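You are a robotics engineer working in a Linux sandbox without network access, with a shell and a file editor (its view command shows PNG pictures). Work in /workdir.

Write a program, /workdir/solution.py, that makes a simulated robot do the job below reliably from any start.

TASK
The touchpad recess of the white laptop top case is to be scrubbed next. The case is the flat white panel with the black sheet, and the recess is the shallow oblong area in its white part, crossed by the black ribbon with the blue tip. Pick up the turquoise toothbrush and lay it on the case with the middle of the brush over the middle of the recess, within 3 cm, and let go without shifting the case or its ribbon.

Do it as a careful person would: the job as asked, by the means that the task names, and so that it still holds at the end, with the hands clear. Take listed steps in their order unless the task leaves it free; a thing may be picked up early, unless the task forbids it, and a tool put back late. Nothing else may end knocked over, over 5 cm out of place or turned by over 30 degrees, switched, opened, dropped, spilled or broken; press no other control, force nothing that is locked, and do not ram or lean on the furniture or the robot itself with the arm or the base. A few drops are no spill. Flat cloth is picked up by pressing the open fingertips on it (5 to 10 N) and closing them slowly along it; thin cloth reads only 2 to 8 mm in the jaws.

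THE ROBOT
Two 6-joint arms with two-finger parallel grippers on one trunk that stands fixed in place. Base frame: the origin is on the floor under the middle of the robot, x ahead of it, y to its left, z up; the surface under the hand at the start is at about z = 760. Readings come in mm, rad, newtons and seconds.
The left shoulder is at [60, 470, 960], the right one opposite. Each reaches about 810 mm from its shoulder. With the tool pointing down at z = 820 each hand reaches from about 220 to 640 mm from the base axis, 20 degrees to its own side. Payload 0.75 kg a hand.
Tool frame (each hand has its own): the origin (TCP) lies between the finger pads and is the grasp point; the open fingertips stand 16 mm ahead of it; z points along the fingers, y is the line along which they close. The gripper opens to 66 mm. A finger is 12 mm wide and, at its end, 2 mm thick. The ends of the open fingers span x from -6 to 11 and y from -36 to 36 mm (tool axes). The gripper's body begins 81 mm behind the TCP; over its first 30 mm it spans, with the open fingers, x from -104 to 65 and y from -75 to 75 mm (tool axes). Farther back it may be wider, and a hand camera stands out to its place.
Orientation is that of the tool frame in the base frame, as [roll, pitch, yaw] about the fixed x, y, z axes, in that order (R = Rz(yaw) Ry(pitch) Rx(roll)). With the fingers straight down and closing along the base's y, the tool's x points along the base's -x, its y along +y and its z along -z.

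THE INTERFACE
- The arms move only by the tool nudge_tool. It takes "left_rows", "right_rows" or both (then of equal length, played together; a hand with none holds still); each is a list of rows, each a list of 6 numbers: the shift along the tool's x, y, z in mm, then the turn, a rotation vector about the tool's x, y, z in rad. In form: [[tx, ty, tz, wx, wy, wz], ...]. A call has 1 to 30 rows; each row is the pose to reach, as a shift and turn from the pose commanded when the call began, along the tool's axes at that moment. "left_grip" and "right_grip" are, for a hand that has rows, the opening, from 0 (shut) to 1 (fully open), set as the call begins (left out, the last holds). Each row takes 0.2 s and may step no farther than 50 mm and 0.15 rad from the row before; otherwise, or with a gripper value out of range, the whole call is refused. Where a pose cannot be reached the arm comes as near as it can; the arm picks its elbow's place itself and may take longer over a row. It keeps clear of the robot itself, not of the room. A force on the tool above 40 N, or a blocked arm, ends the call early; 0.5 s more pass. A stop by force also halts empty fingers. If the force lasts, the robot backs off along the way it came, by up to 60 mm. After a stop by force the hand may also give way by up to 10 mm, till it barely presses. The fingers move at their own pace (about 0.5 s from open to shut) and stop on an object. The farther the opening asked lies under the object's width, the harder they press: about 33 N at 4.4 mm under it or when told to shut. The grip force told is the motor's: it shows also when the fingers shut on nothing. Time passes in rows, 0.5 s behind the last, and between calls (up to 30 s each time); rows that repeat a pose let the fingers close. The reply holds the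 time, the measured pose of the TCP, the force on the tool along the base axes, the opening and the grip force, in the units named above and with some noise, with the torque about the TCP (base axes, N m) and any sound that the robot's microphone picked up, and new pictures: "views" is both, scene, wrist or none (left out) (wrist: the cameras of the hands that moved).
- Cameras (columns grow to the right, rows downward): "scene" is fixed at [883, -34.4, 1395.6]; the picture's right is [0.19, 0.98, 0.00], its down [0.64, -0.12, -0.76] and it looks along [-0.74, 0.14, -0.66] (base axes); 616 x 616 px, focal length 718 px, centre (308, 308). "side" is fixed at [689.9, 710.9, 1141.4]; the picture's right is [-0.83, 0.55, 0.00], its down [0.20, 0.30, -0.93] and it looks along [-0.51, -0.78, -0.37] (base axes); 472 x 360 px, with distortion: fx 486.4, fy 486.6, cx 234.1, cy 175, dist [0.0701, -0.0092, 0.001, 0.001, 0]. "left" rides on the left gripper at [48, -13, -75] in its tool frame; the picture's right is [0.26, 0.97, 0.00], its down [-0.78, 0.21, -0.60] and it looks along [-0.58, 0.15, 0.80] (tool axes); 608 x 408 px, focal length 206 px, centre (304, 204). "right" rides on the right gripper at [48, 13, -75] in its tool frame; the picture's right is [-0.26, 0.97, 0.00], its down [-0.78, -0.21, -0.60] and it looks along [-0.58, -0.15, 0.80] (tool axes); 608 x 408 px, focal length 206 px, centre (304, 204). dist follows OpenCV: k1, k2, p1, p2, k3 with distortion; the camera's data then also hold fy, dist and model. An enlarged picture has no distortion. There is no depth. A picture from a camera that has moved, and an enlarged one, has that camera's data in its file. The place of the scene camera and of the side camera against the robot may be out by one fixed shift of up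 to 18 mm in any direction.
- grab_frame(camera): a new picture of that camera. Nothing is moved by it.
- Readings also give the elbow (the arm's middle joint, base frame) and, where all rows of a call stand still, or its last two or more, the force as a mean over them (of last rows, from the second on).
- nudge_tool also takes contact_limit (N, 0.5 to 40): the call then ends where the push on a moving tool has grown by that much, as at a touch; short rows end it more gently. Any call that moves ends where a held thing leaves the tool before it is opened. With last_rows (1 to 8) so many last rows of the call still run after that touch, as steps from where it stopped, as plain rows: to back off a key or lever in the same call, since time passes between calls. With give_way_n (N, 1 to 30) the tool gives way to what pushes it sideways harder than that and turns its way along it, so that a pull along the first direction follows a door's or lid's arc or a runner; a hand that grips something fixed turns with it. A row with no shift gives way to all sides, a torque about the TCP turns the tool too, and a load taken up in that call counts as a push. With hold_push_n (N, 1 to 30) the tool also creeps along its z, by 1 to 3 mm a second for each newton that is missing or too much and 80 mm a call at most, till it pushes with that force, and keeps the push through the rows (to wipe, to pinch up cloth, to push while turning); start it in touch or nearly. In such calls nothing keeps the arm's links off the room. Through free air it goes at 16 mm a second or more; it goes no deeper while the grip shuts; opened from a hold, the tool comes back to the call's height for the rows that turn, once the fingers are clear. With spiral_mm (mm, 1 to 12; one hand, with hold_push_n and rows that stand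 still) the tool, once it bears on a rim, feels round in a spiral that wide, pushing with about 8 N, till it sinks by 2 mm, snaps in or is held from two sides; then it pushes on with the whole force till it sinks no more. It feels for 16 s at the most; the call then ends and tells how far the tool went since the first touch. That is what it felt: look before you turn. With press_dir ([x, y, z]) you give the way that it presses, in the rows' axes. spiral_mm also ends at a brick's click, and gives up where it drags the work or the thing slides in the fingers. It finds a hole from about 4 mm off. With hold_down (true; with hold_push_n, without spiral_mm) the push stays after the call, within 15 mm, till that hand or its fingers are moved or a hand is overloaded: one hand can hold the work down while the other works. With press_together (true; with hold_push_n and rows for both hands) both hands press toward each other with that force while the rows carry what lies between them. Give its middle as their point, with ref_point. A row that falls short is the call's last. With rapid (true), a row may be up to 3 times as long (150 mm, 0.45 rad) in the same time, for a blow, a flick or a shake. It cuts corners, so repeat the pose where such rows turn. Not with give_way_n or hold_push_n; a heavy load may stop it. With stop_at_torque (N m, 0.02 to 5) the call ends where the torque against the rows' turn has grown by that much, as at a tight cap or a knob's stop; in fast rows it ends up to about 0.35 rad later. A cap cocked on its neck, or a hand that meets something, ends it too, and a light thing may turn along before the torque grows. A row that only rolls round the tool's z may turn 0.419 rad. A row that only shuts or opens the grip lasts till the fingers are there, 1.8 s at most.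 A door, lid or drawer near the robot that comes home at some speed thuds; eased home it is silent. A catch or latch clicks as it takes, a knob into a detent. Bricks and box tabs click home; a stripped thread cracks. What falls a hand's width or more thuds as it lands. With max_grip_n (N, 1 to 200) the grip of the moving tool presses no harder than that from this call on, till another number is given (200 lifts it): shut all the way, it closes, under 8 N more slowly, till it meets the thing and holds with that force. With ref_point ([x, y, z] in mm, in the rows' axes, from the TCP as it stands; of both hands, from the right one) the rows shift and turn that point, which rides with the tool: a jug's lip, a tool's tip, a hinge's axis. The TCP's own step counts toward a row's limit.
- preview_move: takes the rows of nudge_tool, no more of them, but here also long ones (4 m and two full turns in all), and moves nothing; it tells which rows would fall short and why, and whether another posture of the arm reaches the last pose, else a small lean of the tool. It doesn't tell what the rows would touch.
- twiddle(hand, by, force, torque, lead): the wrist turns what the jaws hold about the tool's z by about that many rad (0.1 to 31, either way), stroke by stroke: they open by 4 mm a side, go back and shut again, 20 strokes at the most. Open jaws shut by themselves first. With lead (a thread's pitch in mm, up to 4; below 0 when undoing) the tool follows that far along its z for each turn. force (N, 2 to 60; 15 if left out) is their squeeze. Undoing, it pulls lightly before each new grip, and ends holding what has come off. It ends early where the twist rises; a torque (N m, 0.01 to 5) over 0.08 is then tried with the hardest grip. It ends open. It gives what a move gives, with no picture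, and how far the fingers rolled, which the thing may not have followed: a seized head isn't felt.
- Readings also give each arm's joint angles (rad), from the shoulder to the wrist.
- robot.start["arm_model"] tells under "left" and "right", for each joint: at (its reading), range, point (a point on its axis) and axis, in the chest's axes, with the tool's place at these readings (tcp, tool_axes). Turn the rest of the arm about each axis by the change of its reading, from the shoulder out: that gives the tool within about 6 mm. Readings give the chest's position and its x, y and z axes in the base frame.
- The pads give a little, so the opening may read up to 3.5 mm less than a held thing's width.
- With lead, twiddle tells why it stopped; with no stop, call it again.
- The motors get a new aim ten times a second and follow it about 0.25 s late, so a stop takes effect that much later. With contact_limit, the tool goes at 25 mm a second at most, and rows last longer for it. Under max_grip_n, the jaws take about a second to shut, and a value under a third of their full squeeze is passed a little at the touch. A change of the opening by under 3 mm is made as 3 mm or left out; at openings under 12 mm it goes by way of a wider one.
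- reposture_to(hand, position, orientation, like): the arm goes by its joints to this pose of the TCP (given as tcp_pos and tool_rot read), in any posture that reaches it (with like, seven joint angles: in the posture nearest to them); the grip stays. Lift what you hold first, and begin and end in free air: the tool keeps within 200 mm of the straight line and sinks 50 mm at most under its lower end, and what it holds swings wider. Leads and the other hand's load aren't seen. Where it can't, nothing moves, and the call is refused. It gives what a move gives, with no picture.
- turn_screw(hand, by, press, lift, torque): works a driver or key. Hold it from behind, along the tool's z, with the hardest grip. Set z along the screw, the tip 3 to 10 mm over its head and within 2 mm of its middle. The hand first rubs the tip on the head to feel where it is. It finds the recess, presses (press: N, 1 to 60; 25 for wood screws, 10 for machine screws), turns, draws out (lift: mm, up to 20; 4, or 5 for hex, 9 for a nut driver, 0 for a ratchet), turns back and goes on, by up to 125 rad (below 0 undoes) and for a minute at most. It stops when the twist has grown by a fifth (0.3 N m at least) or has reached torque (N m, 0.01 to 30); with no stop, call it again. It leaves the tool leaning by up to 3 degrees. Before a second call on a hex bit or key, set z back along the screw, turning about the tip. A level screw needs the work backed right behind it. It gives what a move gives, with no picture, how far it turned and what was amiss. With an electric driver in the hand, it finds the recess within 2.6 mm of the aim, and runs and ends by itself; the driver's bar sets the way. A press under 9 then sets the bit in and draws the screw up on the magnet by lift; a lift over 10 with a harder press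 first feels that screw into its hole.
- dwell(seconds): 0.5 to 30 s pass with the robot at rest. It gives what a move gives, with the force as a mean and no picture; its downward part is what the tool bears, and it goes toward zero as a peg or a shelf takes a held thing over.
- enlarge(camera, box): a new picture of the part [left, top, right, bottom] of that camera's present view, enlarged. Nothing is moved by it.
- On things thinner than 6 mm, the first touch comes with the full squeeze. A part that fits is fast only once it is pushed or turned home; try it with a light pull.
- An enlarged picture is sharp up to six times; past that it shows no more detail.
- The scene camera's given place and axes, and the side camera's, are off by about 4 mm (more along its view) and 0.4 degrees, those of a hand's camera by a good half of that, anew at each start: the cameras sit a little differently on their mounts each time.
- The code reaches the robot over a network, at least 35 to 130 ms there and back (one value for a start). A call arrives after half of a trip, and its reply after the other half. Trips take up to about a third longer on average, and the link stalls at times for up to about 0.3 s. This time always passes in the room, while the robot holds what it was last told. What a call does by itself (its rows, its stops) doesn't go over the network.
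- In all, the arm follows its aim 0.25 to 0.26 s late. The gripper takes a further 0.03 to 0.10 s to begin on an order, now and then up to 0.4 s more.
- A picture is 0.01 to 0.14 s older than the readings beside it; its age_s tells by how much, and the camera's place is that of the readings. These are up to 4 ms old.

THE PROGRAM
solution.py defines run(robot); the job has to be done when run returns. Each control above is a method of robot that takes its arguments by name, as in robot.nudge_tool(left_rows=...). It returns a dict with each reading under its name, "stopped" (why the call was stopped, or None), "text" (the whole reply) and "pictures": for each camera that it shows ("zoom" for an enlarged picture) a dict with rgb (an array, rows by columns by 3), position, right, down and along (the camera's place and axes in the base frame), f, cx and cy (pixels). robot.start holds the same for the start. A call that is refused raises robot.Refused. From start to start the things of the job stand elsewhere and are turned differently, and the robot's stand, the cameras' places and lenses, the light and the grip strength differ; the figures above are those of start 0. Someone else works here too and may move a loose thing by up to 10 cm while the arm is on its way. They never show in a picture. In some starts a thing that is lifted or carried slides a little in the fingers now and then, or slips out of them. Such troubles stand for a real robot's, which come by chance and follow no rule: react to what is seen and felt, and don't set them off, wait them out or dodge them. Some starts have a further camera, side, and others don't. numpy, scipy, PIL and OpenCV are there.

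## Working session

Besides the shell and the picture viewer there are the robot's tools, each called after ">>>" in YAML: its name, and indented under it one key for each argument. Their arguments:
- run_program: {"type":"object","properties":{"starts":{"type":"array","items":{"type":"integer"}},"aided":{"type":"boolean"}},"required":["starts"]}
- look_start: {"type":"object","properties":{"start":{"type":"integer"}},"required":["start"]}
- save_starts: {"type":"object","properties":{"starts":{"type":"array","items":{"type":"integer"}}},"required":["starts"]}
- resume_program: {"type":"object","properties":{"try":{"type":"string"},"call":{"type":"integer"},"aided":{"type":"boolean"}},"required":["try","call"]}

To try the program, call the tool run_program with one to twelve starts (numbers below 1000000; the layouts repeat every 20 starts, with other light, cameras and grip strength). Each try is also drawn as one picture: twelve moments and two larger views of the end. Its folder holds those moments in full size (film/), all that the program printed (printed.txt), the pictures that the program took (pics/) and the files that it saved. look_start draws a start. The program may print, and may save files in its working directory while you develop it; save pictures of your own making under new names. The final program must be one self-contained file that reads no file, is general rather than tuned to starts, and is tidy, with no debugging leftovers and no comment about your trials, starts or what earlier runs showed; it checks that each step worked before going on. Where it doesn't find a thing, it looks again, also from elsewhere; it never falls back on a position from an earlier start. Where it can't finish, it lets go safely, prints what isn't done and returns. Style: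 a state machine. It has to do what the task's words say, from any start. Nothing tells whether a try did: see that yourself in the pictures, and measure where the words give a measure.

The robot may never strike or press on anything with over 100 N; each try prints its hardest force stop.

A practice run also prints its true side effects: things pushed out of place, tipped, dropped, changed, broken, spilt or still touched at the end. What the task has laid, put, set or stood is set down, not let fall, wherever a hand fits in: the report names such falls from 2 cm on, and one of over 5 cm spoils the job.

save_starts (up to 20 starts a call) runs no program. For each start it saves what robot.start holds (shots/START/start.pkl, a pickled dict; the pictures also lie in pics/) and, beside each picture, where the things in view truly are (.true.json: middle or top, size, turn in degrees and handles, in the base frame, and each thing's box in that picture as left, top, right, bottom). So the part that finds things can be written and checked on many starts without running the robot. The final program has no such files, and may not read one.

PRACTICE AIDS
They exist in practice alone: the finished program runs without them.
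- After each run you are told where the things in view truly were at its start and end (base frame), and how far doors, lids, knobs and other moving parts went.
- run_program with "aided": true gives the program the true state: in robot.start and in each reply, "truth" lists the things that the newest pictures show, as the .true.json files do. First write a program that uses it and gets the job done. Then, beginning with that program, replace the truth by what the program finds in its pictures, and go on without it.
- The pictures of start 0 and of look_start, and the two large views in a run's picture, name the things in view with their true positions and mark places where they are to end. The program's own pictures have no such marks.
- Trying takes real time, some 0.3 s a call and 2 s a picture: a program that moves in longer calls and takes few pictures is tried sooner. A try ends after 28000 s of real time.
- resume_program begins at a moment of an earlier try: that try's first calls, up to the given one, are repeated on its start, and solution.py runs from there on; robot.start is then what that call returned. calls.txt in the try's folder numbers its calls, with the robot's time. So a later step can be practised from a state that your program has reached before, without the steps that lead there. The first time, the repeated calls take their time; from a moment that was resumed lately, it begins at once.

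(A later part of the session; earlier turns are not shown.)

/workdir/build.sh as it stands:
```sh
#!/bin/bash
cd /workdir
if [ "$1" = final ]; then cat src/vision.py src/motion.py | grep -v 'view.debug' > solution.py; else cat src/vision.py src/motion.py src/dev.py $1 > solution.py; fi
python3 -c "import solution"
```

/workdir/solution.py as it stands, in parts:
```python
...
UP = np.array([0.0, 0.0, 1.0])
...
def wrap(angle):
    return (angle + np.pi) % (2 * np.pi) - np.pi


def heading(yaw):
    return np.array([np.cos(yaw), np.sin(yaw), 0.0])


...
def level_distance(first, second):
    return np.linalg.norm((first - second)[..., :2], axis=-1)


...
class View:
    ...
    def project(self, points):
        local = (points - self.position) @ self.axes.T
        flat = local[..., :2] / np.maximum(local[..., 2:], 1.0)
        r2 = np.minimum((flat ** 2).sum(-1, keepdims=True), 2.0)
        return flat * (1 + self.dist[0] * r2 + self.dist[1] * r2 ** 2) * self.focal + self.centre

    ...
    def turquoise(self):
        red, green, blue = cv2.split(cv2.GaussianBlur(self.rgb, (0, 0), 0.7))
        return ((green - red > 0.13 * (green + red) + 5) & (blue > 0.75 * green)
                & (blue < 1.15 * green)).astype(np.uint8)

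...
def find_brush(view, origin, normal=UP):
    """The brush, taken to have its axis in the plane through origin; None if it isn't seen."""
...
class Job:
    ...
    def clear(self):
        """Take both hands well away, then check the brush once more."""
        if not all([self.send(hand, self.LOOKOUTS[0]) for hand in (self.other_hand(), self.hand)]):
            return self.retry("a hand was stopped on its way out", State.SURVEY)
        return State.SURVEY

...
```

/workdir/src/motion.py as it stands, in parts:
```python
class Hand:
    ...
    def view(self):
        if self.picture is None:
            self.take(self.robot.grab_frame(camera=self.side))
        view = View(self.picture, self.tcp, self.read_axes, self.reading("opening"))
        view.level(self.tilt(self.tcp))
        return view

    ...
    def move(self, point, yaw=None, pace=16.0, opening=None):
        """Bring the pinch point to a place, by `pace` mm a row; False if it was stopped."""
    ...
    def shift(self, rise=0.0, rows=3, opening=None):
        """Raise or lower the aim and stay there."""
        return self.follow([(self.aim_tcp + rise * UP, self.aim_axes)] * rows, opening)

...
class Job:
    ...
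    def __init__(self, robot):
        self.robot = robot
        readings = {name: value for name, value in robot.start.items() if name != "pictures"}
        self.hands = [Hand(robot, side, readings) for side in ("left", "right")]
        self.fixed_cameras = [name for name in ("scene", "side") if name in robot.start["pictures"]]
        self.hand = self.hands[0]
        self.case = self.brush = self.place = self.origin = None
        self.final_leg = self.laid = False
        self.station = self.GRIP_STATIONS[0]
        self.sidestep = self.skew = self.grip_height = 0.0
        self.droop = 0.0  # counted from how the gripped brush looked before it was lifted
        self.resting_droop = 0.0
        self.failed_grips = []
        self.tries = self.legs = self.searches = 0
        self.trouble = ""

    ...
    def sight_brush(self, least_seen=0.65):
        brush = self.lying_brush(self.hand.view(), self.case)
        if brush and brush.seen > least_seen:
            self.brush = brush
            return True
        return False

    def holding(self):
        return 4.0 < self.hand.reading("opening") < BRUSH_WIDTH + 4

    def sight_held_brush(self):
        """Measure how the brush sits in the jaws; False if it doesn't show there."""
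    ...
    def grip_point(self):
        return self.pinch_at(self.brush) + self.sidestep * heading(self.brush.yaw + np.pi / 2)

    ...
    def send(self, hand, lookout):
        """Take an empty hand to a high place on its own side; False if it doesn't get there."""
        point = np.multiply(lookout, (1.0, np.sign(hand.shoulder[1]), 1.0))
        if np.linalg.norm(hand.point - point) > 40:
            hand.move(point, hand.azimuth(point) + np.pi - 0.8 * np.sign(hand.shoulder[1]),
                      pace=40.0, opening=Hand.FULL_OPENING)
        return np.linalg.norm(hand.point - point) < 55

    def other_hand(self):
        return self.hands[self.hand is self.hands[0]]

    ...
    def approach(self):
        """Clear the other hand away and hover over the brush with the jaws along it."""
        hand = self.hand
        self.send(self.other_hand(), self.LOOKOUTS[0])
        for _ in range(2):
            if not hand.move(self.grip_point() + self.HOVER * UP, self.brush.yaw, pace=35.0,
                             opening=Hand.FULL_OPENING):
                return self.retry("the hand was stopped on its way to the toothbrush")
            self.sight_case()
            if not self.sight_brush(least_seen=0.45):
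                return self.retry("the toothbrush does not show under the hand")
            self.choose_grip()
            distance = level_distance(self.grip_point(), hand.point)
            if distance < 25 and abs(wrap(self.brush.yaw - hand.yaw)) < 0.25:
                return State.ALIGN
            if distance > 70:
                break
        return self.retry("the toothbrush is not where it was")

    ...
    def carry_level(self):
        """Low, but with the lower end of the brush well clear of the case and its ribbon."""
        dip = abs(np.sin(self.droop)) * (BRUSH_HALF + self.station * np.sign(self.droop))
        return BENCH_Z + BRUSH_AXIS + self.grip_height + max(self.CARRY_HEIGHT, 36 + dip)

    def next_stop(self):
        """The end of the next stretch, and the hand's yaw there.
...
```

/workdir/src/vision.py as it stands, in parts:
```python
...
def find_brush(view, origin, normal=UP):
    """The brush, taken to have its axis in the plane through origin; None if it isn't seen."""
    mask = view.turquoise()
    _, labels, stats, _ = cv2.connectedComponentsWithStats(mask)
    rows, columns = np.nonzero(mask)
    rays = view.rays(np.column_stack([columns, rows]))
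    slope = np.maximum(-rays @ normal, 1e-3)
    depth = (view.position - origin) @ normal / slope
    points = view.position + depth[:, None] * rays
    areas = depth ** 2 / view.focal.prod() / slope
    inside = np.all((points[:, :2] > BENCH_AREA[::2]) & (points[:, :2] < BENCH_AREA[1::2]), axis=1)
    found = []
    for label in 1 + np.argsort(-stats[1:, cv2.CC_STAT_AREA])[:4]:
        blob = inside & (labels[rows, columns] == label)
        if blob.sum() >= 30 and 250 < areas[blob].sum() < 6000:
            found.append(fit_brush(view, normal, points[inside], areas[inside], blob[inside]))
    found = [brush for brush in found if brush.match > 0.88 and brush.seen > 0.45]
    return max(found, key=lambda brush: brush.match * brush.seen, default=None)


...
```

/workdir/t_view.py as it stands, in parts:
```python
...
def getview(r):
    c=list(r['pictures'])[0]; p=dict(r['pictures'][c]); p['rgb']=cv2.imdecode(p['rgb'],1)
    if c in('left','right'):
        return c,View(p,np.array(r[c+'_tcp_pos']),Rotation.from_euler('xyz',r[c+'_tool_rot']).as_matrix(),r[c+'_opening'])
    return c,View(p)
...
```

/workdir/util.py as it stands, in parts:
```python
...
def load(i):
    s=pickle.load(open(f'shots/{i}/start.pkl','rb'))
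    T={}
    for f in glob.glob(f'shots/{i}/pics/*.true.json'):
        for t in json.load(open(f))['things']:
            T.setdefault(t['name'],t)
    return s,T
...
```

View /workdir/pics/a.png

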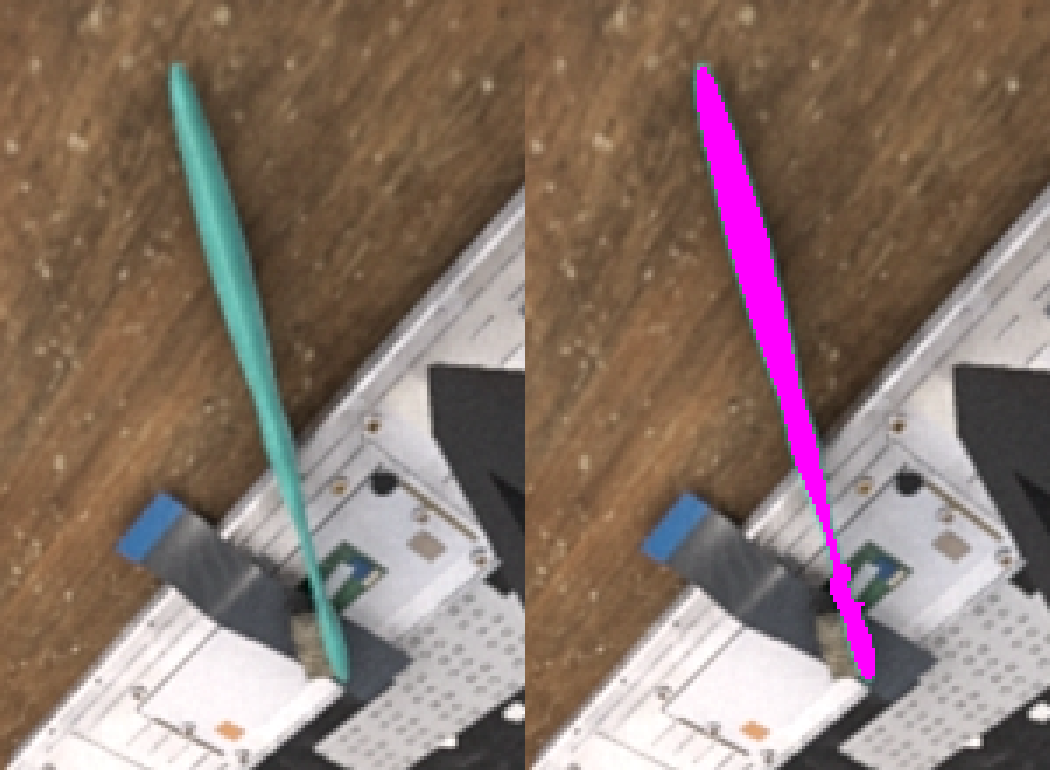

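```bash
cd /workdir && nproc && ls runs | wc -l && cat > t_stats.py <<'E'
import sys,pickle,glob,cv2,numpy as np
from multiprocessing import Pool
import solution as S
from solution import *
from t_view import getview
cv2.setNumThreads(1)
def job(d):
    try: log=pickle.load(open(d+'/log.pkl','rb'))
    except Exception: return []
    out=[]; fits=[]
    old=S.fit_brush
    def spy(*a):
        b=old(*a); fits.append(b); return b
    S.fit_brush=spy
    for i,(st,r) in enumerate(log):
        t=r['T'].get('old toothbrush')
        if not t or st not in('SURVEY','APPROACH','ALIGN'): continue
        c,v=getview(r); fits.clear()
        z=765+7*(t['centre'][2]>770.5)
        find_brush(v,z*UP)
        for b in fits:
            out.append((d,i,st,c,b.match,b.seen,level_distance(b.middle,np.array(t['centre'])),np.degrees(wrap(b.yaw-np.radians(t['yaw'])-np.pi)),t['tilt'],t['centre'][2],*b.middle[:2]))
    S.fit_brush=old
    return out
if __name__=='__main__':
    ds=sorted(sum([glob.glob(f'runs/{p}_*') for p in ('008','009','010','011','012','013','014','015')],[]))
    with Pool(6) as p: res=sum(p.map(job,ds),[])
    pickle.dump(res,open(sys.argv[1],'wb')); print(len(ds),len(res))
E
cat > t_stats2.py <<'E'
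import sys,pickle,numpy as np
res=pickle.load(open(sys.argv[1],'rb'))
np.set_printoptions(precision=3,suppress=True,linewidth=200)
ok=lambda e:e[6]<60 and abs(e[7])<25
for name,f in (('true flat',lambda e:ok(e) and abs(e[8])<30),('true side',lambda e:ok(e) and 30<=abs(e[8])<150),('true back',lambda e:ok(e) and abs(e[8])>=150),('flipped',lambda e:e[6]<60 and abs(e[7])>150),('false',lambda e:not ok(e) and not(e[6]<60 and abs(e[7])>150))):
    for cams in (('left','right'),('scene','side')):
        m=np.array([e[4] for e in res if f(e) and e[3] in cams and e[5]>0.45])
        if len(m): print(name,cams[0],len(m),np.percentile(m,[0,1,5,25,50,75,95,99,100]))
bad=sorted([e for e in res if not ok(e) and e[5]>0.45],key=lambda e:-e[4])
for e in bad[:14]: print(e[0][5:],e[1:4],np.array(e[4:],float).round(2))
E
time python3 t_stats.py /tmp/s0.pkl && python3 t_stats2.py /tmp/s0.pkl
```

```text
2
88
56 2116
true flat left 866 [0.813 0.842 0.913 0.973 0.981 0.986 0.989 0.995 0.998]
true flat scene 487 [0.714 0.818 0.869 0.94  0.973 0.988 0.996 0.998 0.998]
true side left 225 [0.453 0.714 0.833 0.958 0.975 0.983 0.988 0.99  0.992]
true side scene 139 [0.799 0.811 0.874 0.923 0.951 0.967 0.987 0.991 0.994]
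true back left 7 [0.881 0.882 0.886 0.921 0.945 0.951 0.967 0.972 0.973]
true back scene 6 [0.909 0.909 0.91  0.921 0.952 0.964 0.964 0.964 0.964]
flipped left 54 [0.767 0.782 0.805 0.837 0.855 0.871 0.896 0.927 0.947]
flipped scene 16 [0.807 0.812 0.835 0.859 0.862 0.867 0.885 0.907 0.912]
false left 217 [-1.604  0.072  0.282  0.592  0.727  0.814  0.904  0.973  0.977]
false scene 66 [0.392 0.429 0.475 0.513 0.587 0.756 0.815 0.852 0.903]
010_start40 (23, 'SURVEY', 'right') [  0.98   1.   108.56  -5.61   0.   768.   287.51  68.3 ]
014_start51 (17, 'SURVEY', 'right') [  0.98   1.    70.94  -4.65   0.   768.   295.72  40.21]
012_start39 (17, 'SURVEY', 'right') [  0.97   1.    61.46  -1.34   0.   768.   324.36  24.44]
010_start20 (24, 'SURVEY', 'right') [  0.97   1.   100.48  -5.76   0.   768.   290.86  59.5 ]
009_start20 (31, 'SURVEY', 'right') [  0.97   1.    90.44  -5.14   0.   768.   286.03  50.18]
011_start31 (23, 'SURVEY', 'right') [  0.97   1.    72.63  -4.86   0.   768.   288.19  46.8 ]
014_start52 (3, 'SURVEY', 'right') [  0.95   0.48  45.16 177.49   0.   768.   344.32 309.95]
015_start48 (9, 'SURVEY', 'right') [  0.94   1.    68.77   0.75   0.   768.   395.56 267.25]
009_start20 (19, 'SURVEY', 'right') [  0.94   1.   157.32  -6.3    0.   768.   356.9  286.17]
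011_start3 (9, 'SURVEY', 'right') [  0.92   1.    96.98  -2.16   0.   768.   470.83 352.96]
010_start40 (40, 'SURVEY', 'right') [  0.91   1.    95.22 170.89   3.   774.   414.06 -25.43]
015_start45 (16, 'SURVEY', 'scene') [   0.91    0.84   51.4  -179.27    0.    768.    394.81  267.64]
010_start28 (34, 'SURVEY', 'right') [  0.91   1.    87.71 179.76   4.   774.   448.49  17.38]
013_start44 (27, 'SURVEY', 'left') [   0.91    1.     19.15 -176.13    1.    775.    376.93  -84.21]
real	0m16.988s
user	0m29.870s
sys	0m2.581s
```

```bash
cd /workdir && cat > t_mont.py <<'E'
import sys,pickle,cv2,numpy as np
from solution import *
from t_view import getview
res=pickle.load(open(sys.argv[1],'rb')); f=eval('lambda e:'+sys.argv[2])
sel=[e for e in res if f(e)]; print(len(sel))
rng=np.random.default_rng(int(sys.argv[3]) if len(sys.argv)>3 else 0)
sel=[sel[i] for i in rng.permutation(len(sel))[:24]]
tiles=[]
for e in sel:
    st,r=pickle.load(open(e[0]+'/log.pkl','rb'))[e[1]]; c,v=getview(r)
    mid=np.array([e[10],e[11],768.]); q=v.project(mid)
    rad=max(np.linalg.norm(v.project(mid+100*heading(a))-q) for a in np.arange(0,6.3,0.8)); rad=min(rad,220)
    img=v.rgb.astype(np.uint8).copy(); m=v.turquoise()>0; img[m]=img[m]*0.5+np.array([127,0,127])
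    M=np.array([[100/rad,0,100-q[0]*100/rad],[0,100/rad,100-q[1]*100/rad]])
    t=cv2.warpAffine(img,M,(200,200))
    cv2.putText(t,f"{e[0][5:8]}_{e[0].split('start')[1]}:{e[1]} {e[2][:3]} {c[:2]}",(2,12),0,0.4,(255,255,0),1)
    cv2.putText(t,f"m{e[4]:.2f} s{e[5]:.2f} d{e[6]:.0f} a{e[7]:.0f} t{e[8]}",(2,195),0,0.4,(255,255,0),1)
    tiles.append(t)
while len(tiles)%6: tiles.append(tiles[0]*0)
cv2.imwrite('pics/a.png',np.vstack([np.hstack(tiles[i:i+6]) for i in range(0,len(tiles),6)])[...,::-1])
E
python3 t_mont.py /tmp/s0.pkl "e[6]<60 and abs(e[7])<25 and e[4]<0.885 and e[5]>0.6"; cp pics/a.png pics/b.png; python3 t_mont.py /tmp/s0.pkl "e[6]<120 and abs(e[7])>150 and e[4]>0.8 and e[5]>0.6"
```

```text
97
113
```

View /workdir/pics/b.png

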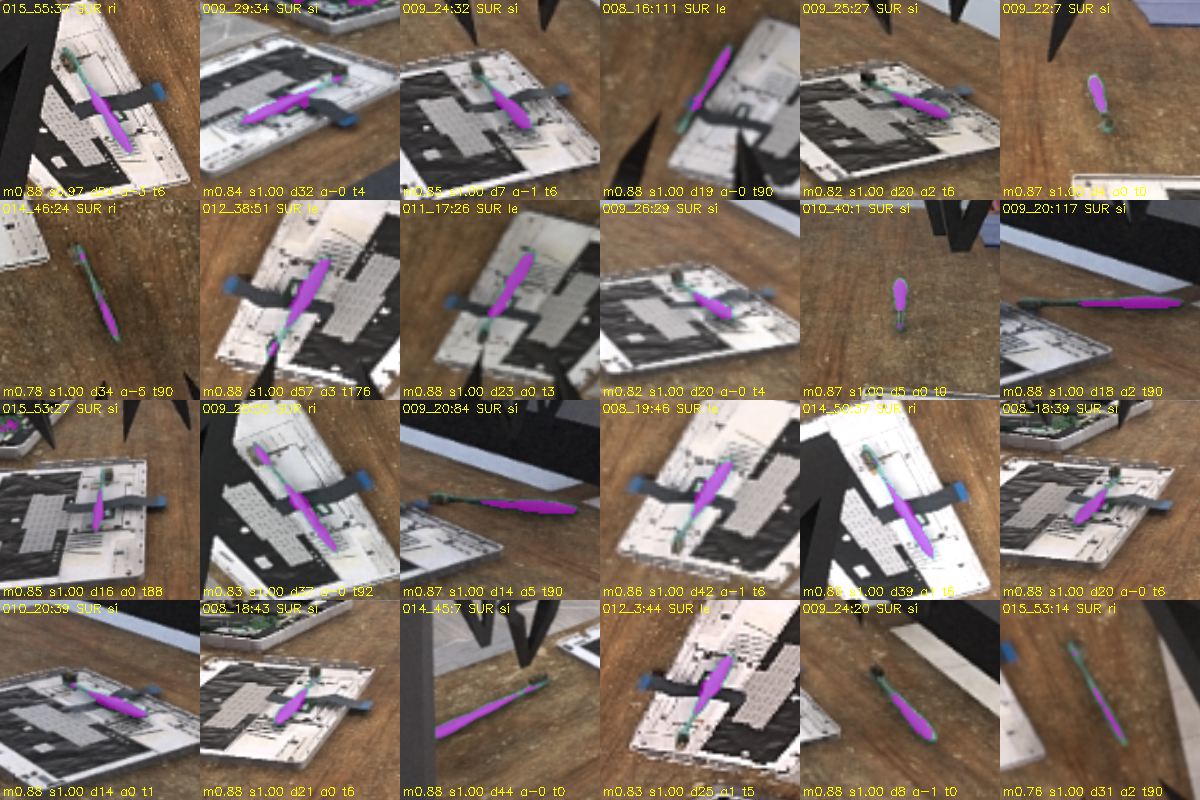

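View /workdir/pics/a.png

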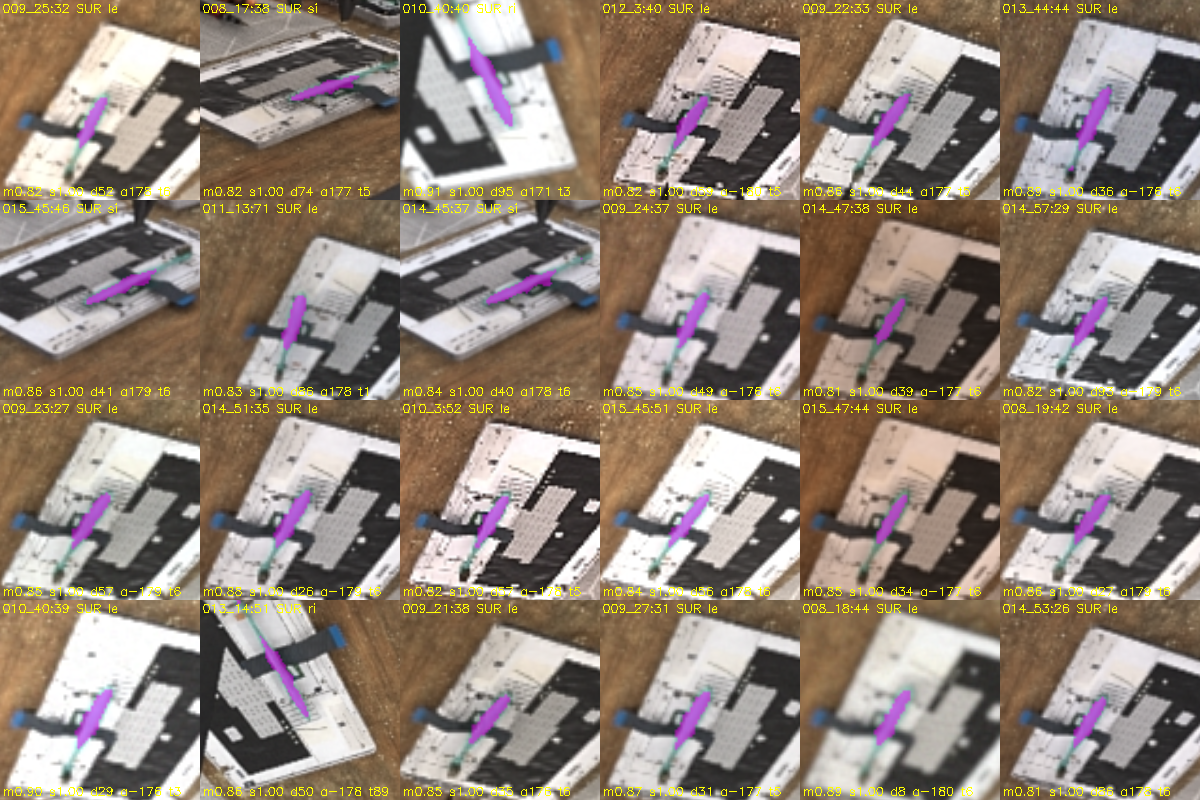

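```bash
cd /workdir && python3 - <<'E'
import pickle,numpy as np
res=pickle.load(open('/tmp/s0.pkl','rb'))
np.set_printoptions(precision=3,suppress=True,linewidth=200)
near=[e for e in res if e[2]!='SURVEY']
ok=lambda e:e[6]<40 and abs(e[7])<25
m=np.array([e[4] for e in near if ok(e)]); print(len(m),np.percentile(m,[0,1,5,25,50]))
for e in sorted([e for e in near if ok(e)],key=lambda e:e[4])[:8]: print('T',e[0][5:],e[1:4],np.array(e[4:],float).round(2))
for e in sorted([e for e in near if not ok(e)],key=lambda e:-e[4])[:10]: print('F',e[0][5:],e[1:4],np.array(e[4:],float).round(2))
far=[e for e in res if e[6]>170 and e[5]>0.45]; print(len(far),np.percentile([e[4] for e in far],[50,90,99,100]))
E
cat > t_stats3.py <<'E'
import sys,pickle,glob,cv2,numpy as np
from multiprocessing import Pool
import solution as S
from solution import *
from t_view import getview
cv2.setNumThreads(1)
def job(d):
    try: log=pickle.load(open(d+'/log.pkl','rb'))
    except Exception: return []
    out=[]; fits=[]
    old=S.fit_brush
    def spy(*a):
        b=old(*a); fits.append(b); return b
    S.fit_brush=spy
    for i,(st,r) in enumerate(log):
        t=r['T'].get('old toothbrush')
        if not t or st not in('GRIP','CARRY','LOWER'): continue
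        c,v=getview(r)
        if c not in('left','right') or not 4<r[c+'_opening']<20: continue
        R=Rotation.from_euler('xyz',r[c+'_tool_rot']).as_matrix(); pt=v.tcp+11*R[:,2]; yaw=np.arctan2(R[1,0],R[0,0])
        best=(-9,0,0)
        for droop in np.arange(-0.2,0.8,0.05):
            fits.clear(); find_brush(v,pt,np.cos(droop)*UP-np.sin(droop)*heading(yaw))
            for b in fits:
                if abs(wrap(b.yaw-yaw))<0.5 and b.seen>0.45: best=max(best,(b.match,droop,(pt-b.middle)@heading(b.yaw)))
        out.append((d,i,st,*best,t['tilt']))
    S.fit_brush=old
    return out
if __name__=='__main__':
    ds=sorted(sum([glob.glob(f'runs/{p}_*') for p in ('011','012','013','014','015')],[]))
    with Pool(2) as p: res=sum(p.map(job,ds),[])
    print(len(res),np.percentile([e[3] for e in res],[0,1,5,25,50]).round(3))
    for e in sorted(res,key=lambda e:e[3])[:12]: print(e[:3],np.round(e[3:],2))
E
python3 t_stats3.py
```

```text
633 [0.913 0.952 0.967 0.978 0.983]
T 011_start14 (30, 'ALIGN', 'right') [   0.91    1.      9.65    2.22  101.    771.    348.2  -118.91]
T 011_start14 (29, 'ALIGN', 'right') [   0.91    1.     10.74    2.32  101.    771.    349.16 -119.48]
T 011_start14 (28, 'APPROACH', 'right') [   0.93    1.     13.9     1.62  101.    771.    351.71 -121.63]
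T 013_start41 (5, 'ALIGN', 'left') [  0.94   1.     6.39  -4.2    0.   768.   283.71  59.74]
T 012_start38 (42, 'ALIGN', 'right') [  0.94   1.     8.28   1.51 176.   769.   353.03 -78.28]
T 012_start38 (41, 'ALIGN', 'right') [  0.95   1.     7.63   1.57 176.   769.   352.39 -77.6 ]
T 013_start14 (34, 'APPROACH', 'right') [  0.95   1.    10.14   2.48  90.   774.   379.14 -88.75]
T 013_start14 (35, 'ALIGN', 'right') [  0.95   1.     8.39   2.77  90.   774.   376.97 -86.38]
F 008_start16 (64, 'ALIGN', 'right') [   1.      0.    462.3    18.41   90.    767.    535.82 -496.45]
F 008_start16 (65, 'ALIGN', 'right') [   1.      0.    323.57    9.04   90.    767.    502.62 -356.31]
F 013_start16 (28, 'APPROACH', 'right') [   1.      0.    452.84  -54.47   90.    774.    542.91 -487.35]
F 013_start44 (29, 'APPROACH', 'right') [   0.72    1.    341.14  -25.32    1.    775.    524.57 -412.83]
F 009_start20 (20, 'APPROACH', 'left') [   0.7     1.    768.47    6.18    0.    768.    628.18 -563.51]
F 013_start44 (30, 'ALIGN', 'right') [   0.65    1.    333.04  -31.52    1.    775.    515.9  -407.81]
F 012_start32 (4, 'APPROACH', 'left') [   0.63    1.    795.64   -4.24    0.    768.    493.87 -515.62]
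F 013_start44 (31, 'ALIGN', 'right') [   0.63    0.83  252.58  147.72    1.    775.    525.56 -311.18]
F 015_start48 (10, 'APPROACH', 'left') [   0.61    1.    580.69   -8.63    0.    768.    547.8  -363.6 ]
F 014_start48 (4, 'APPROACH', 'left') [   0.6     1.    582.25  -30.88    0.    768.    529.11 -343.7 ]
198 [0.61  0.788 0.887 0.902]
382 [0.538 0.938 0.954 0.983 0.986]
('runs/011_start17', 35, 'CARRY') [  0.54   0.45 -30.03  33.  ]
('runs/012_start38', 35, 'CARRY') [ 0.92  0.35 26.94 90.  ]
('runs/013_start16', 33, 'GRIP') [ 0.93 -0.   47.49 91.  ]
('runs/013_start16', 34, 'CARRY') [ 0.94 -0.   47.87 88.  ]
('runs/013_start14', 39, 'GRIP') [ 0.94 -0.1  47.46 90.  ]
('runs/015_start53', 24, 'CARRY') [ 0.94  0.35 33.78 88.  ]
('runs/011_start3', 53, 'LOWER') [9.400e-01 5.000e-02 3.246e+01 8.900e+01]
('runs/013_start14', 40, 'CARRY') [ 0.94 -0.1  46.34 88.  ]
('runs/013_start14', 41, 'CARRY') [ 0.94 -0.1  46.71 88.  ]
('runs/015_start53', 23, 'CARRY') [ 0.95  0.1  34.11 87.  ]
('runs/015_start53', 25, 'LOWER') [ 0.95  0.1  35.7  88.  ]
('runs/013_start16', 36, 'CARRY') [ 0.95 -0.   48.54 89.  ]
```

```bash
cd /workdir && python3 - <<'E'
def edit(path,pairs):
    s=open(path).read()
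    for a,b in pairs:
        assert s.count(a)==1,a
        s=s.replace(a,b)
    open(path,'w').write(s)
edit('src/vision.py',[('''    found = [brush for brush in found if brush.match > 0.88 and brush.seen > 0.45]
    return max(found, key=lambda brush: brush.match * brush.seen, default=None)
''','''    return max((brush for brush in found if credible(view, brush)),
               key=lambda brush: brush.match * brush.seen, default=None)


def credible(view, brush):
    """From afar the neck fades and the ends can be mistaken, so the match has to be closer."""
    close = np.linalg.norm(brush.middle - view.position) < 260
    return brush.seen > 0.45 and brush.match > (0.75 if close else 0.88)
''')])
edit('src/motion.py',[('''        self.tries = self.legs = self.searches = 0
''','''        self.tries = self.legs = self.searches = self.misses = 0
'''),('''        """Clear the other hand away and hover over the brush with the jaws along it."""
        hand = self.hand
        self.send(self.other_hand(), self.LOOKOUTS[0])
        for _ in range(2):
            if not hand.move(self.grip_point() + self.HOVER * UP, self.brush.yaw, pace=35.0,
''','''        """Clear the other hand away and hover over the brush, at another height after each miss."""
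        hand = self.hand
        self.send(self.other_hand(), self.LOOKOUTS[0])
        height = self.HOVER + (0.0, 30.0, -25.0)[self.misses % 3]
        for _ in range(2):
            if not hand.move(self.grip_point() + height * UP, self.brush.yaw, pace=35.0,
'''),('''            if not self.sight_brush(least_seen=0.45):
''','''            if not self.sight_brush(least_seen=0.45):
                self.misses += 1
''')])
E
cat > src/resume.py <<'E'

_run = run
def run(robot):
    s = robot.start
    print(sorted(s.keys()))
    if 'arm_model' not in s:
        s['arm_model'] = {'left': {'point': [None, [60, 470, 0]]}, 'right': {'point': [None, [60, -470, 0]]}}
    s.setdefault('pictures', {}).setdefault('scene', None); s['pictures'].setdefault('side', None)
    _run(robot)
E
python3 -c "
import pickle;s=pickle.load(open('shots/3/start.pkl','rb'));print(s['arm_model']['right']['point'][:2],s['chest position'])"; ./build.sh src/resume.py
```

```text
[[60.0, -470.0, -48.1], [60.0, -470.0, 0.0]] [0.1, 0.1, 960.1]
```

>>> resume_program:
  try: "017_start103"
  call: 109
  aided: true

```text
start 103: the program ran to its end; ended at 186 s after 68 calls; force stops 0; side effects: none; picture: runs/018_start103/film.png
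truly, at the start (base frame, mm): old toothbrush middle [378.0, 271.0, 768.0], turned -90.0 degrees; touchpad recess top [448.0, -121.0, 767.0], turned -90.0 degrees; keyboard ribbon middle [431.0, -116.0, 769.0], its own corners [[380.0, -104.0, 766.0], [380.0, -128.0, 766.0], [483.0, -128.0, 768.0], [483.0, -104.0, 768.0]], 100% lying open; laptop top case middle [496.0, -99.0, 767.0], turned -90.0 degrees; screw tray middle [713.0, 310.0, 776.0], turned -109.0 degrees; touchpad bracket middle [648.0, 102.0, 762.0], turned -94.0 degrees; yellow warning plate middle [750.0, 292.0, 765.0], turned -132.0 degrees
truly, at the end (base frame, mm): old toothbrush middle [450.0, -116.0, 773.0], turned -89.0 degrees; touchpad recess top [448.0, -121.0, 767.0], turned -90.0 degrees; keyboard ribbon middle [431.0, -116.0, 768.0], its own corners [[380.0, -103.0, 767.0], [380.0, -127.0, 767.0], [483.0, -128.0, 768.0], [483.0, -104.0, 768.0]], 100% lying open; laptop top case middle [496.0, -99.0, 767.0], turned -90.0 degrees; laptop fan middle [599.0, -348.0, 772.0], turned to -0.0 degrees (shut 0.0, open 360.0); opened laptop middle [617.0, -443.0, 769.0], turned -100.0 degrees; hard drive middle [654.0, -382.0, 778.0], turned -78.0 degrees
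truly, parts that move: laptop fan turns from 0 (shut) to 360 (open) degrees: -0 at the start, -0 to -0 on the way, -0 at the end
['arm_model', 'chest axes', 'chest position', 'left_elbow', 'left_grasp_force', 'left_joint angles', 'left_opening', 'left_tcp_pos', 'left_tool_rot', 'left_torque', 'left_wrist_force', 'pictures', "right joints allow a turn about the tool's z of", 'right_elbow', 'right_grasp_force', 'right_joint angles', 'right_opening', 'right_tcp_pos', 'right_tool_rot', 'right_torque', 'right_wrist_force', 'stopped', 'text', 'time_s', 'truth']
The brush's middle lies 7 mm from the middle of the recess.
The brush's middle lies 3 mm from the middle of the recess.
Done: the toothbrush lies over the touchpad recess, and the hands are clear.
```

```bash
cd /workdir && cat > src/inject.py <<'E'

class _Job(Job):
    """drops the brush twice on the final leg"""
    dropped = 0
    def carry(self):
        if self.final_leg and self.dropped < 2 and self.sight_held_brush() and abs(self.droop) < 0.2:
            self.dropped += 1
            hand = self.hand
            rng = np.random.default_rng(int(abs(self.robot.start['left_tcp_pos'][0]) * 10) + int(self.robot.start['pictures']['scene']['rgb'].sum()) + self.dropped)
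            share = rng.uniform(0.3, 1.9) if self.dropped == 1 else rng.uniform(0.3, 1.0)
            for part in (min(share, 1), share - 1):
                if part > 0:
                    point, yaw = self.next_stop()
                    point = hand.point + part * (point - hand.point); point[2] = self.carry_level()
                    hand.move(point, hand.yaw + part * wrap(yaw - hand.yaw))
            if self.holding():
                hand.shift(opening=22.0); hand.shift(opening=0.0)
                print('INJECT', round(share, 2))
        return super().carry()
E
./build.sh src/inject.py
```

```text
(no output)
```

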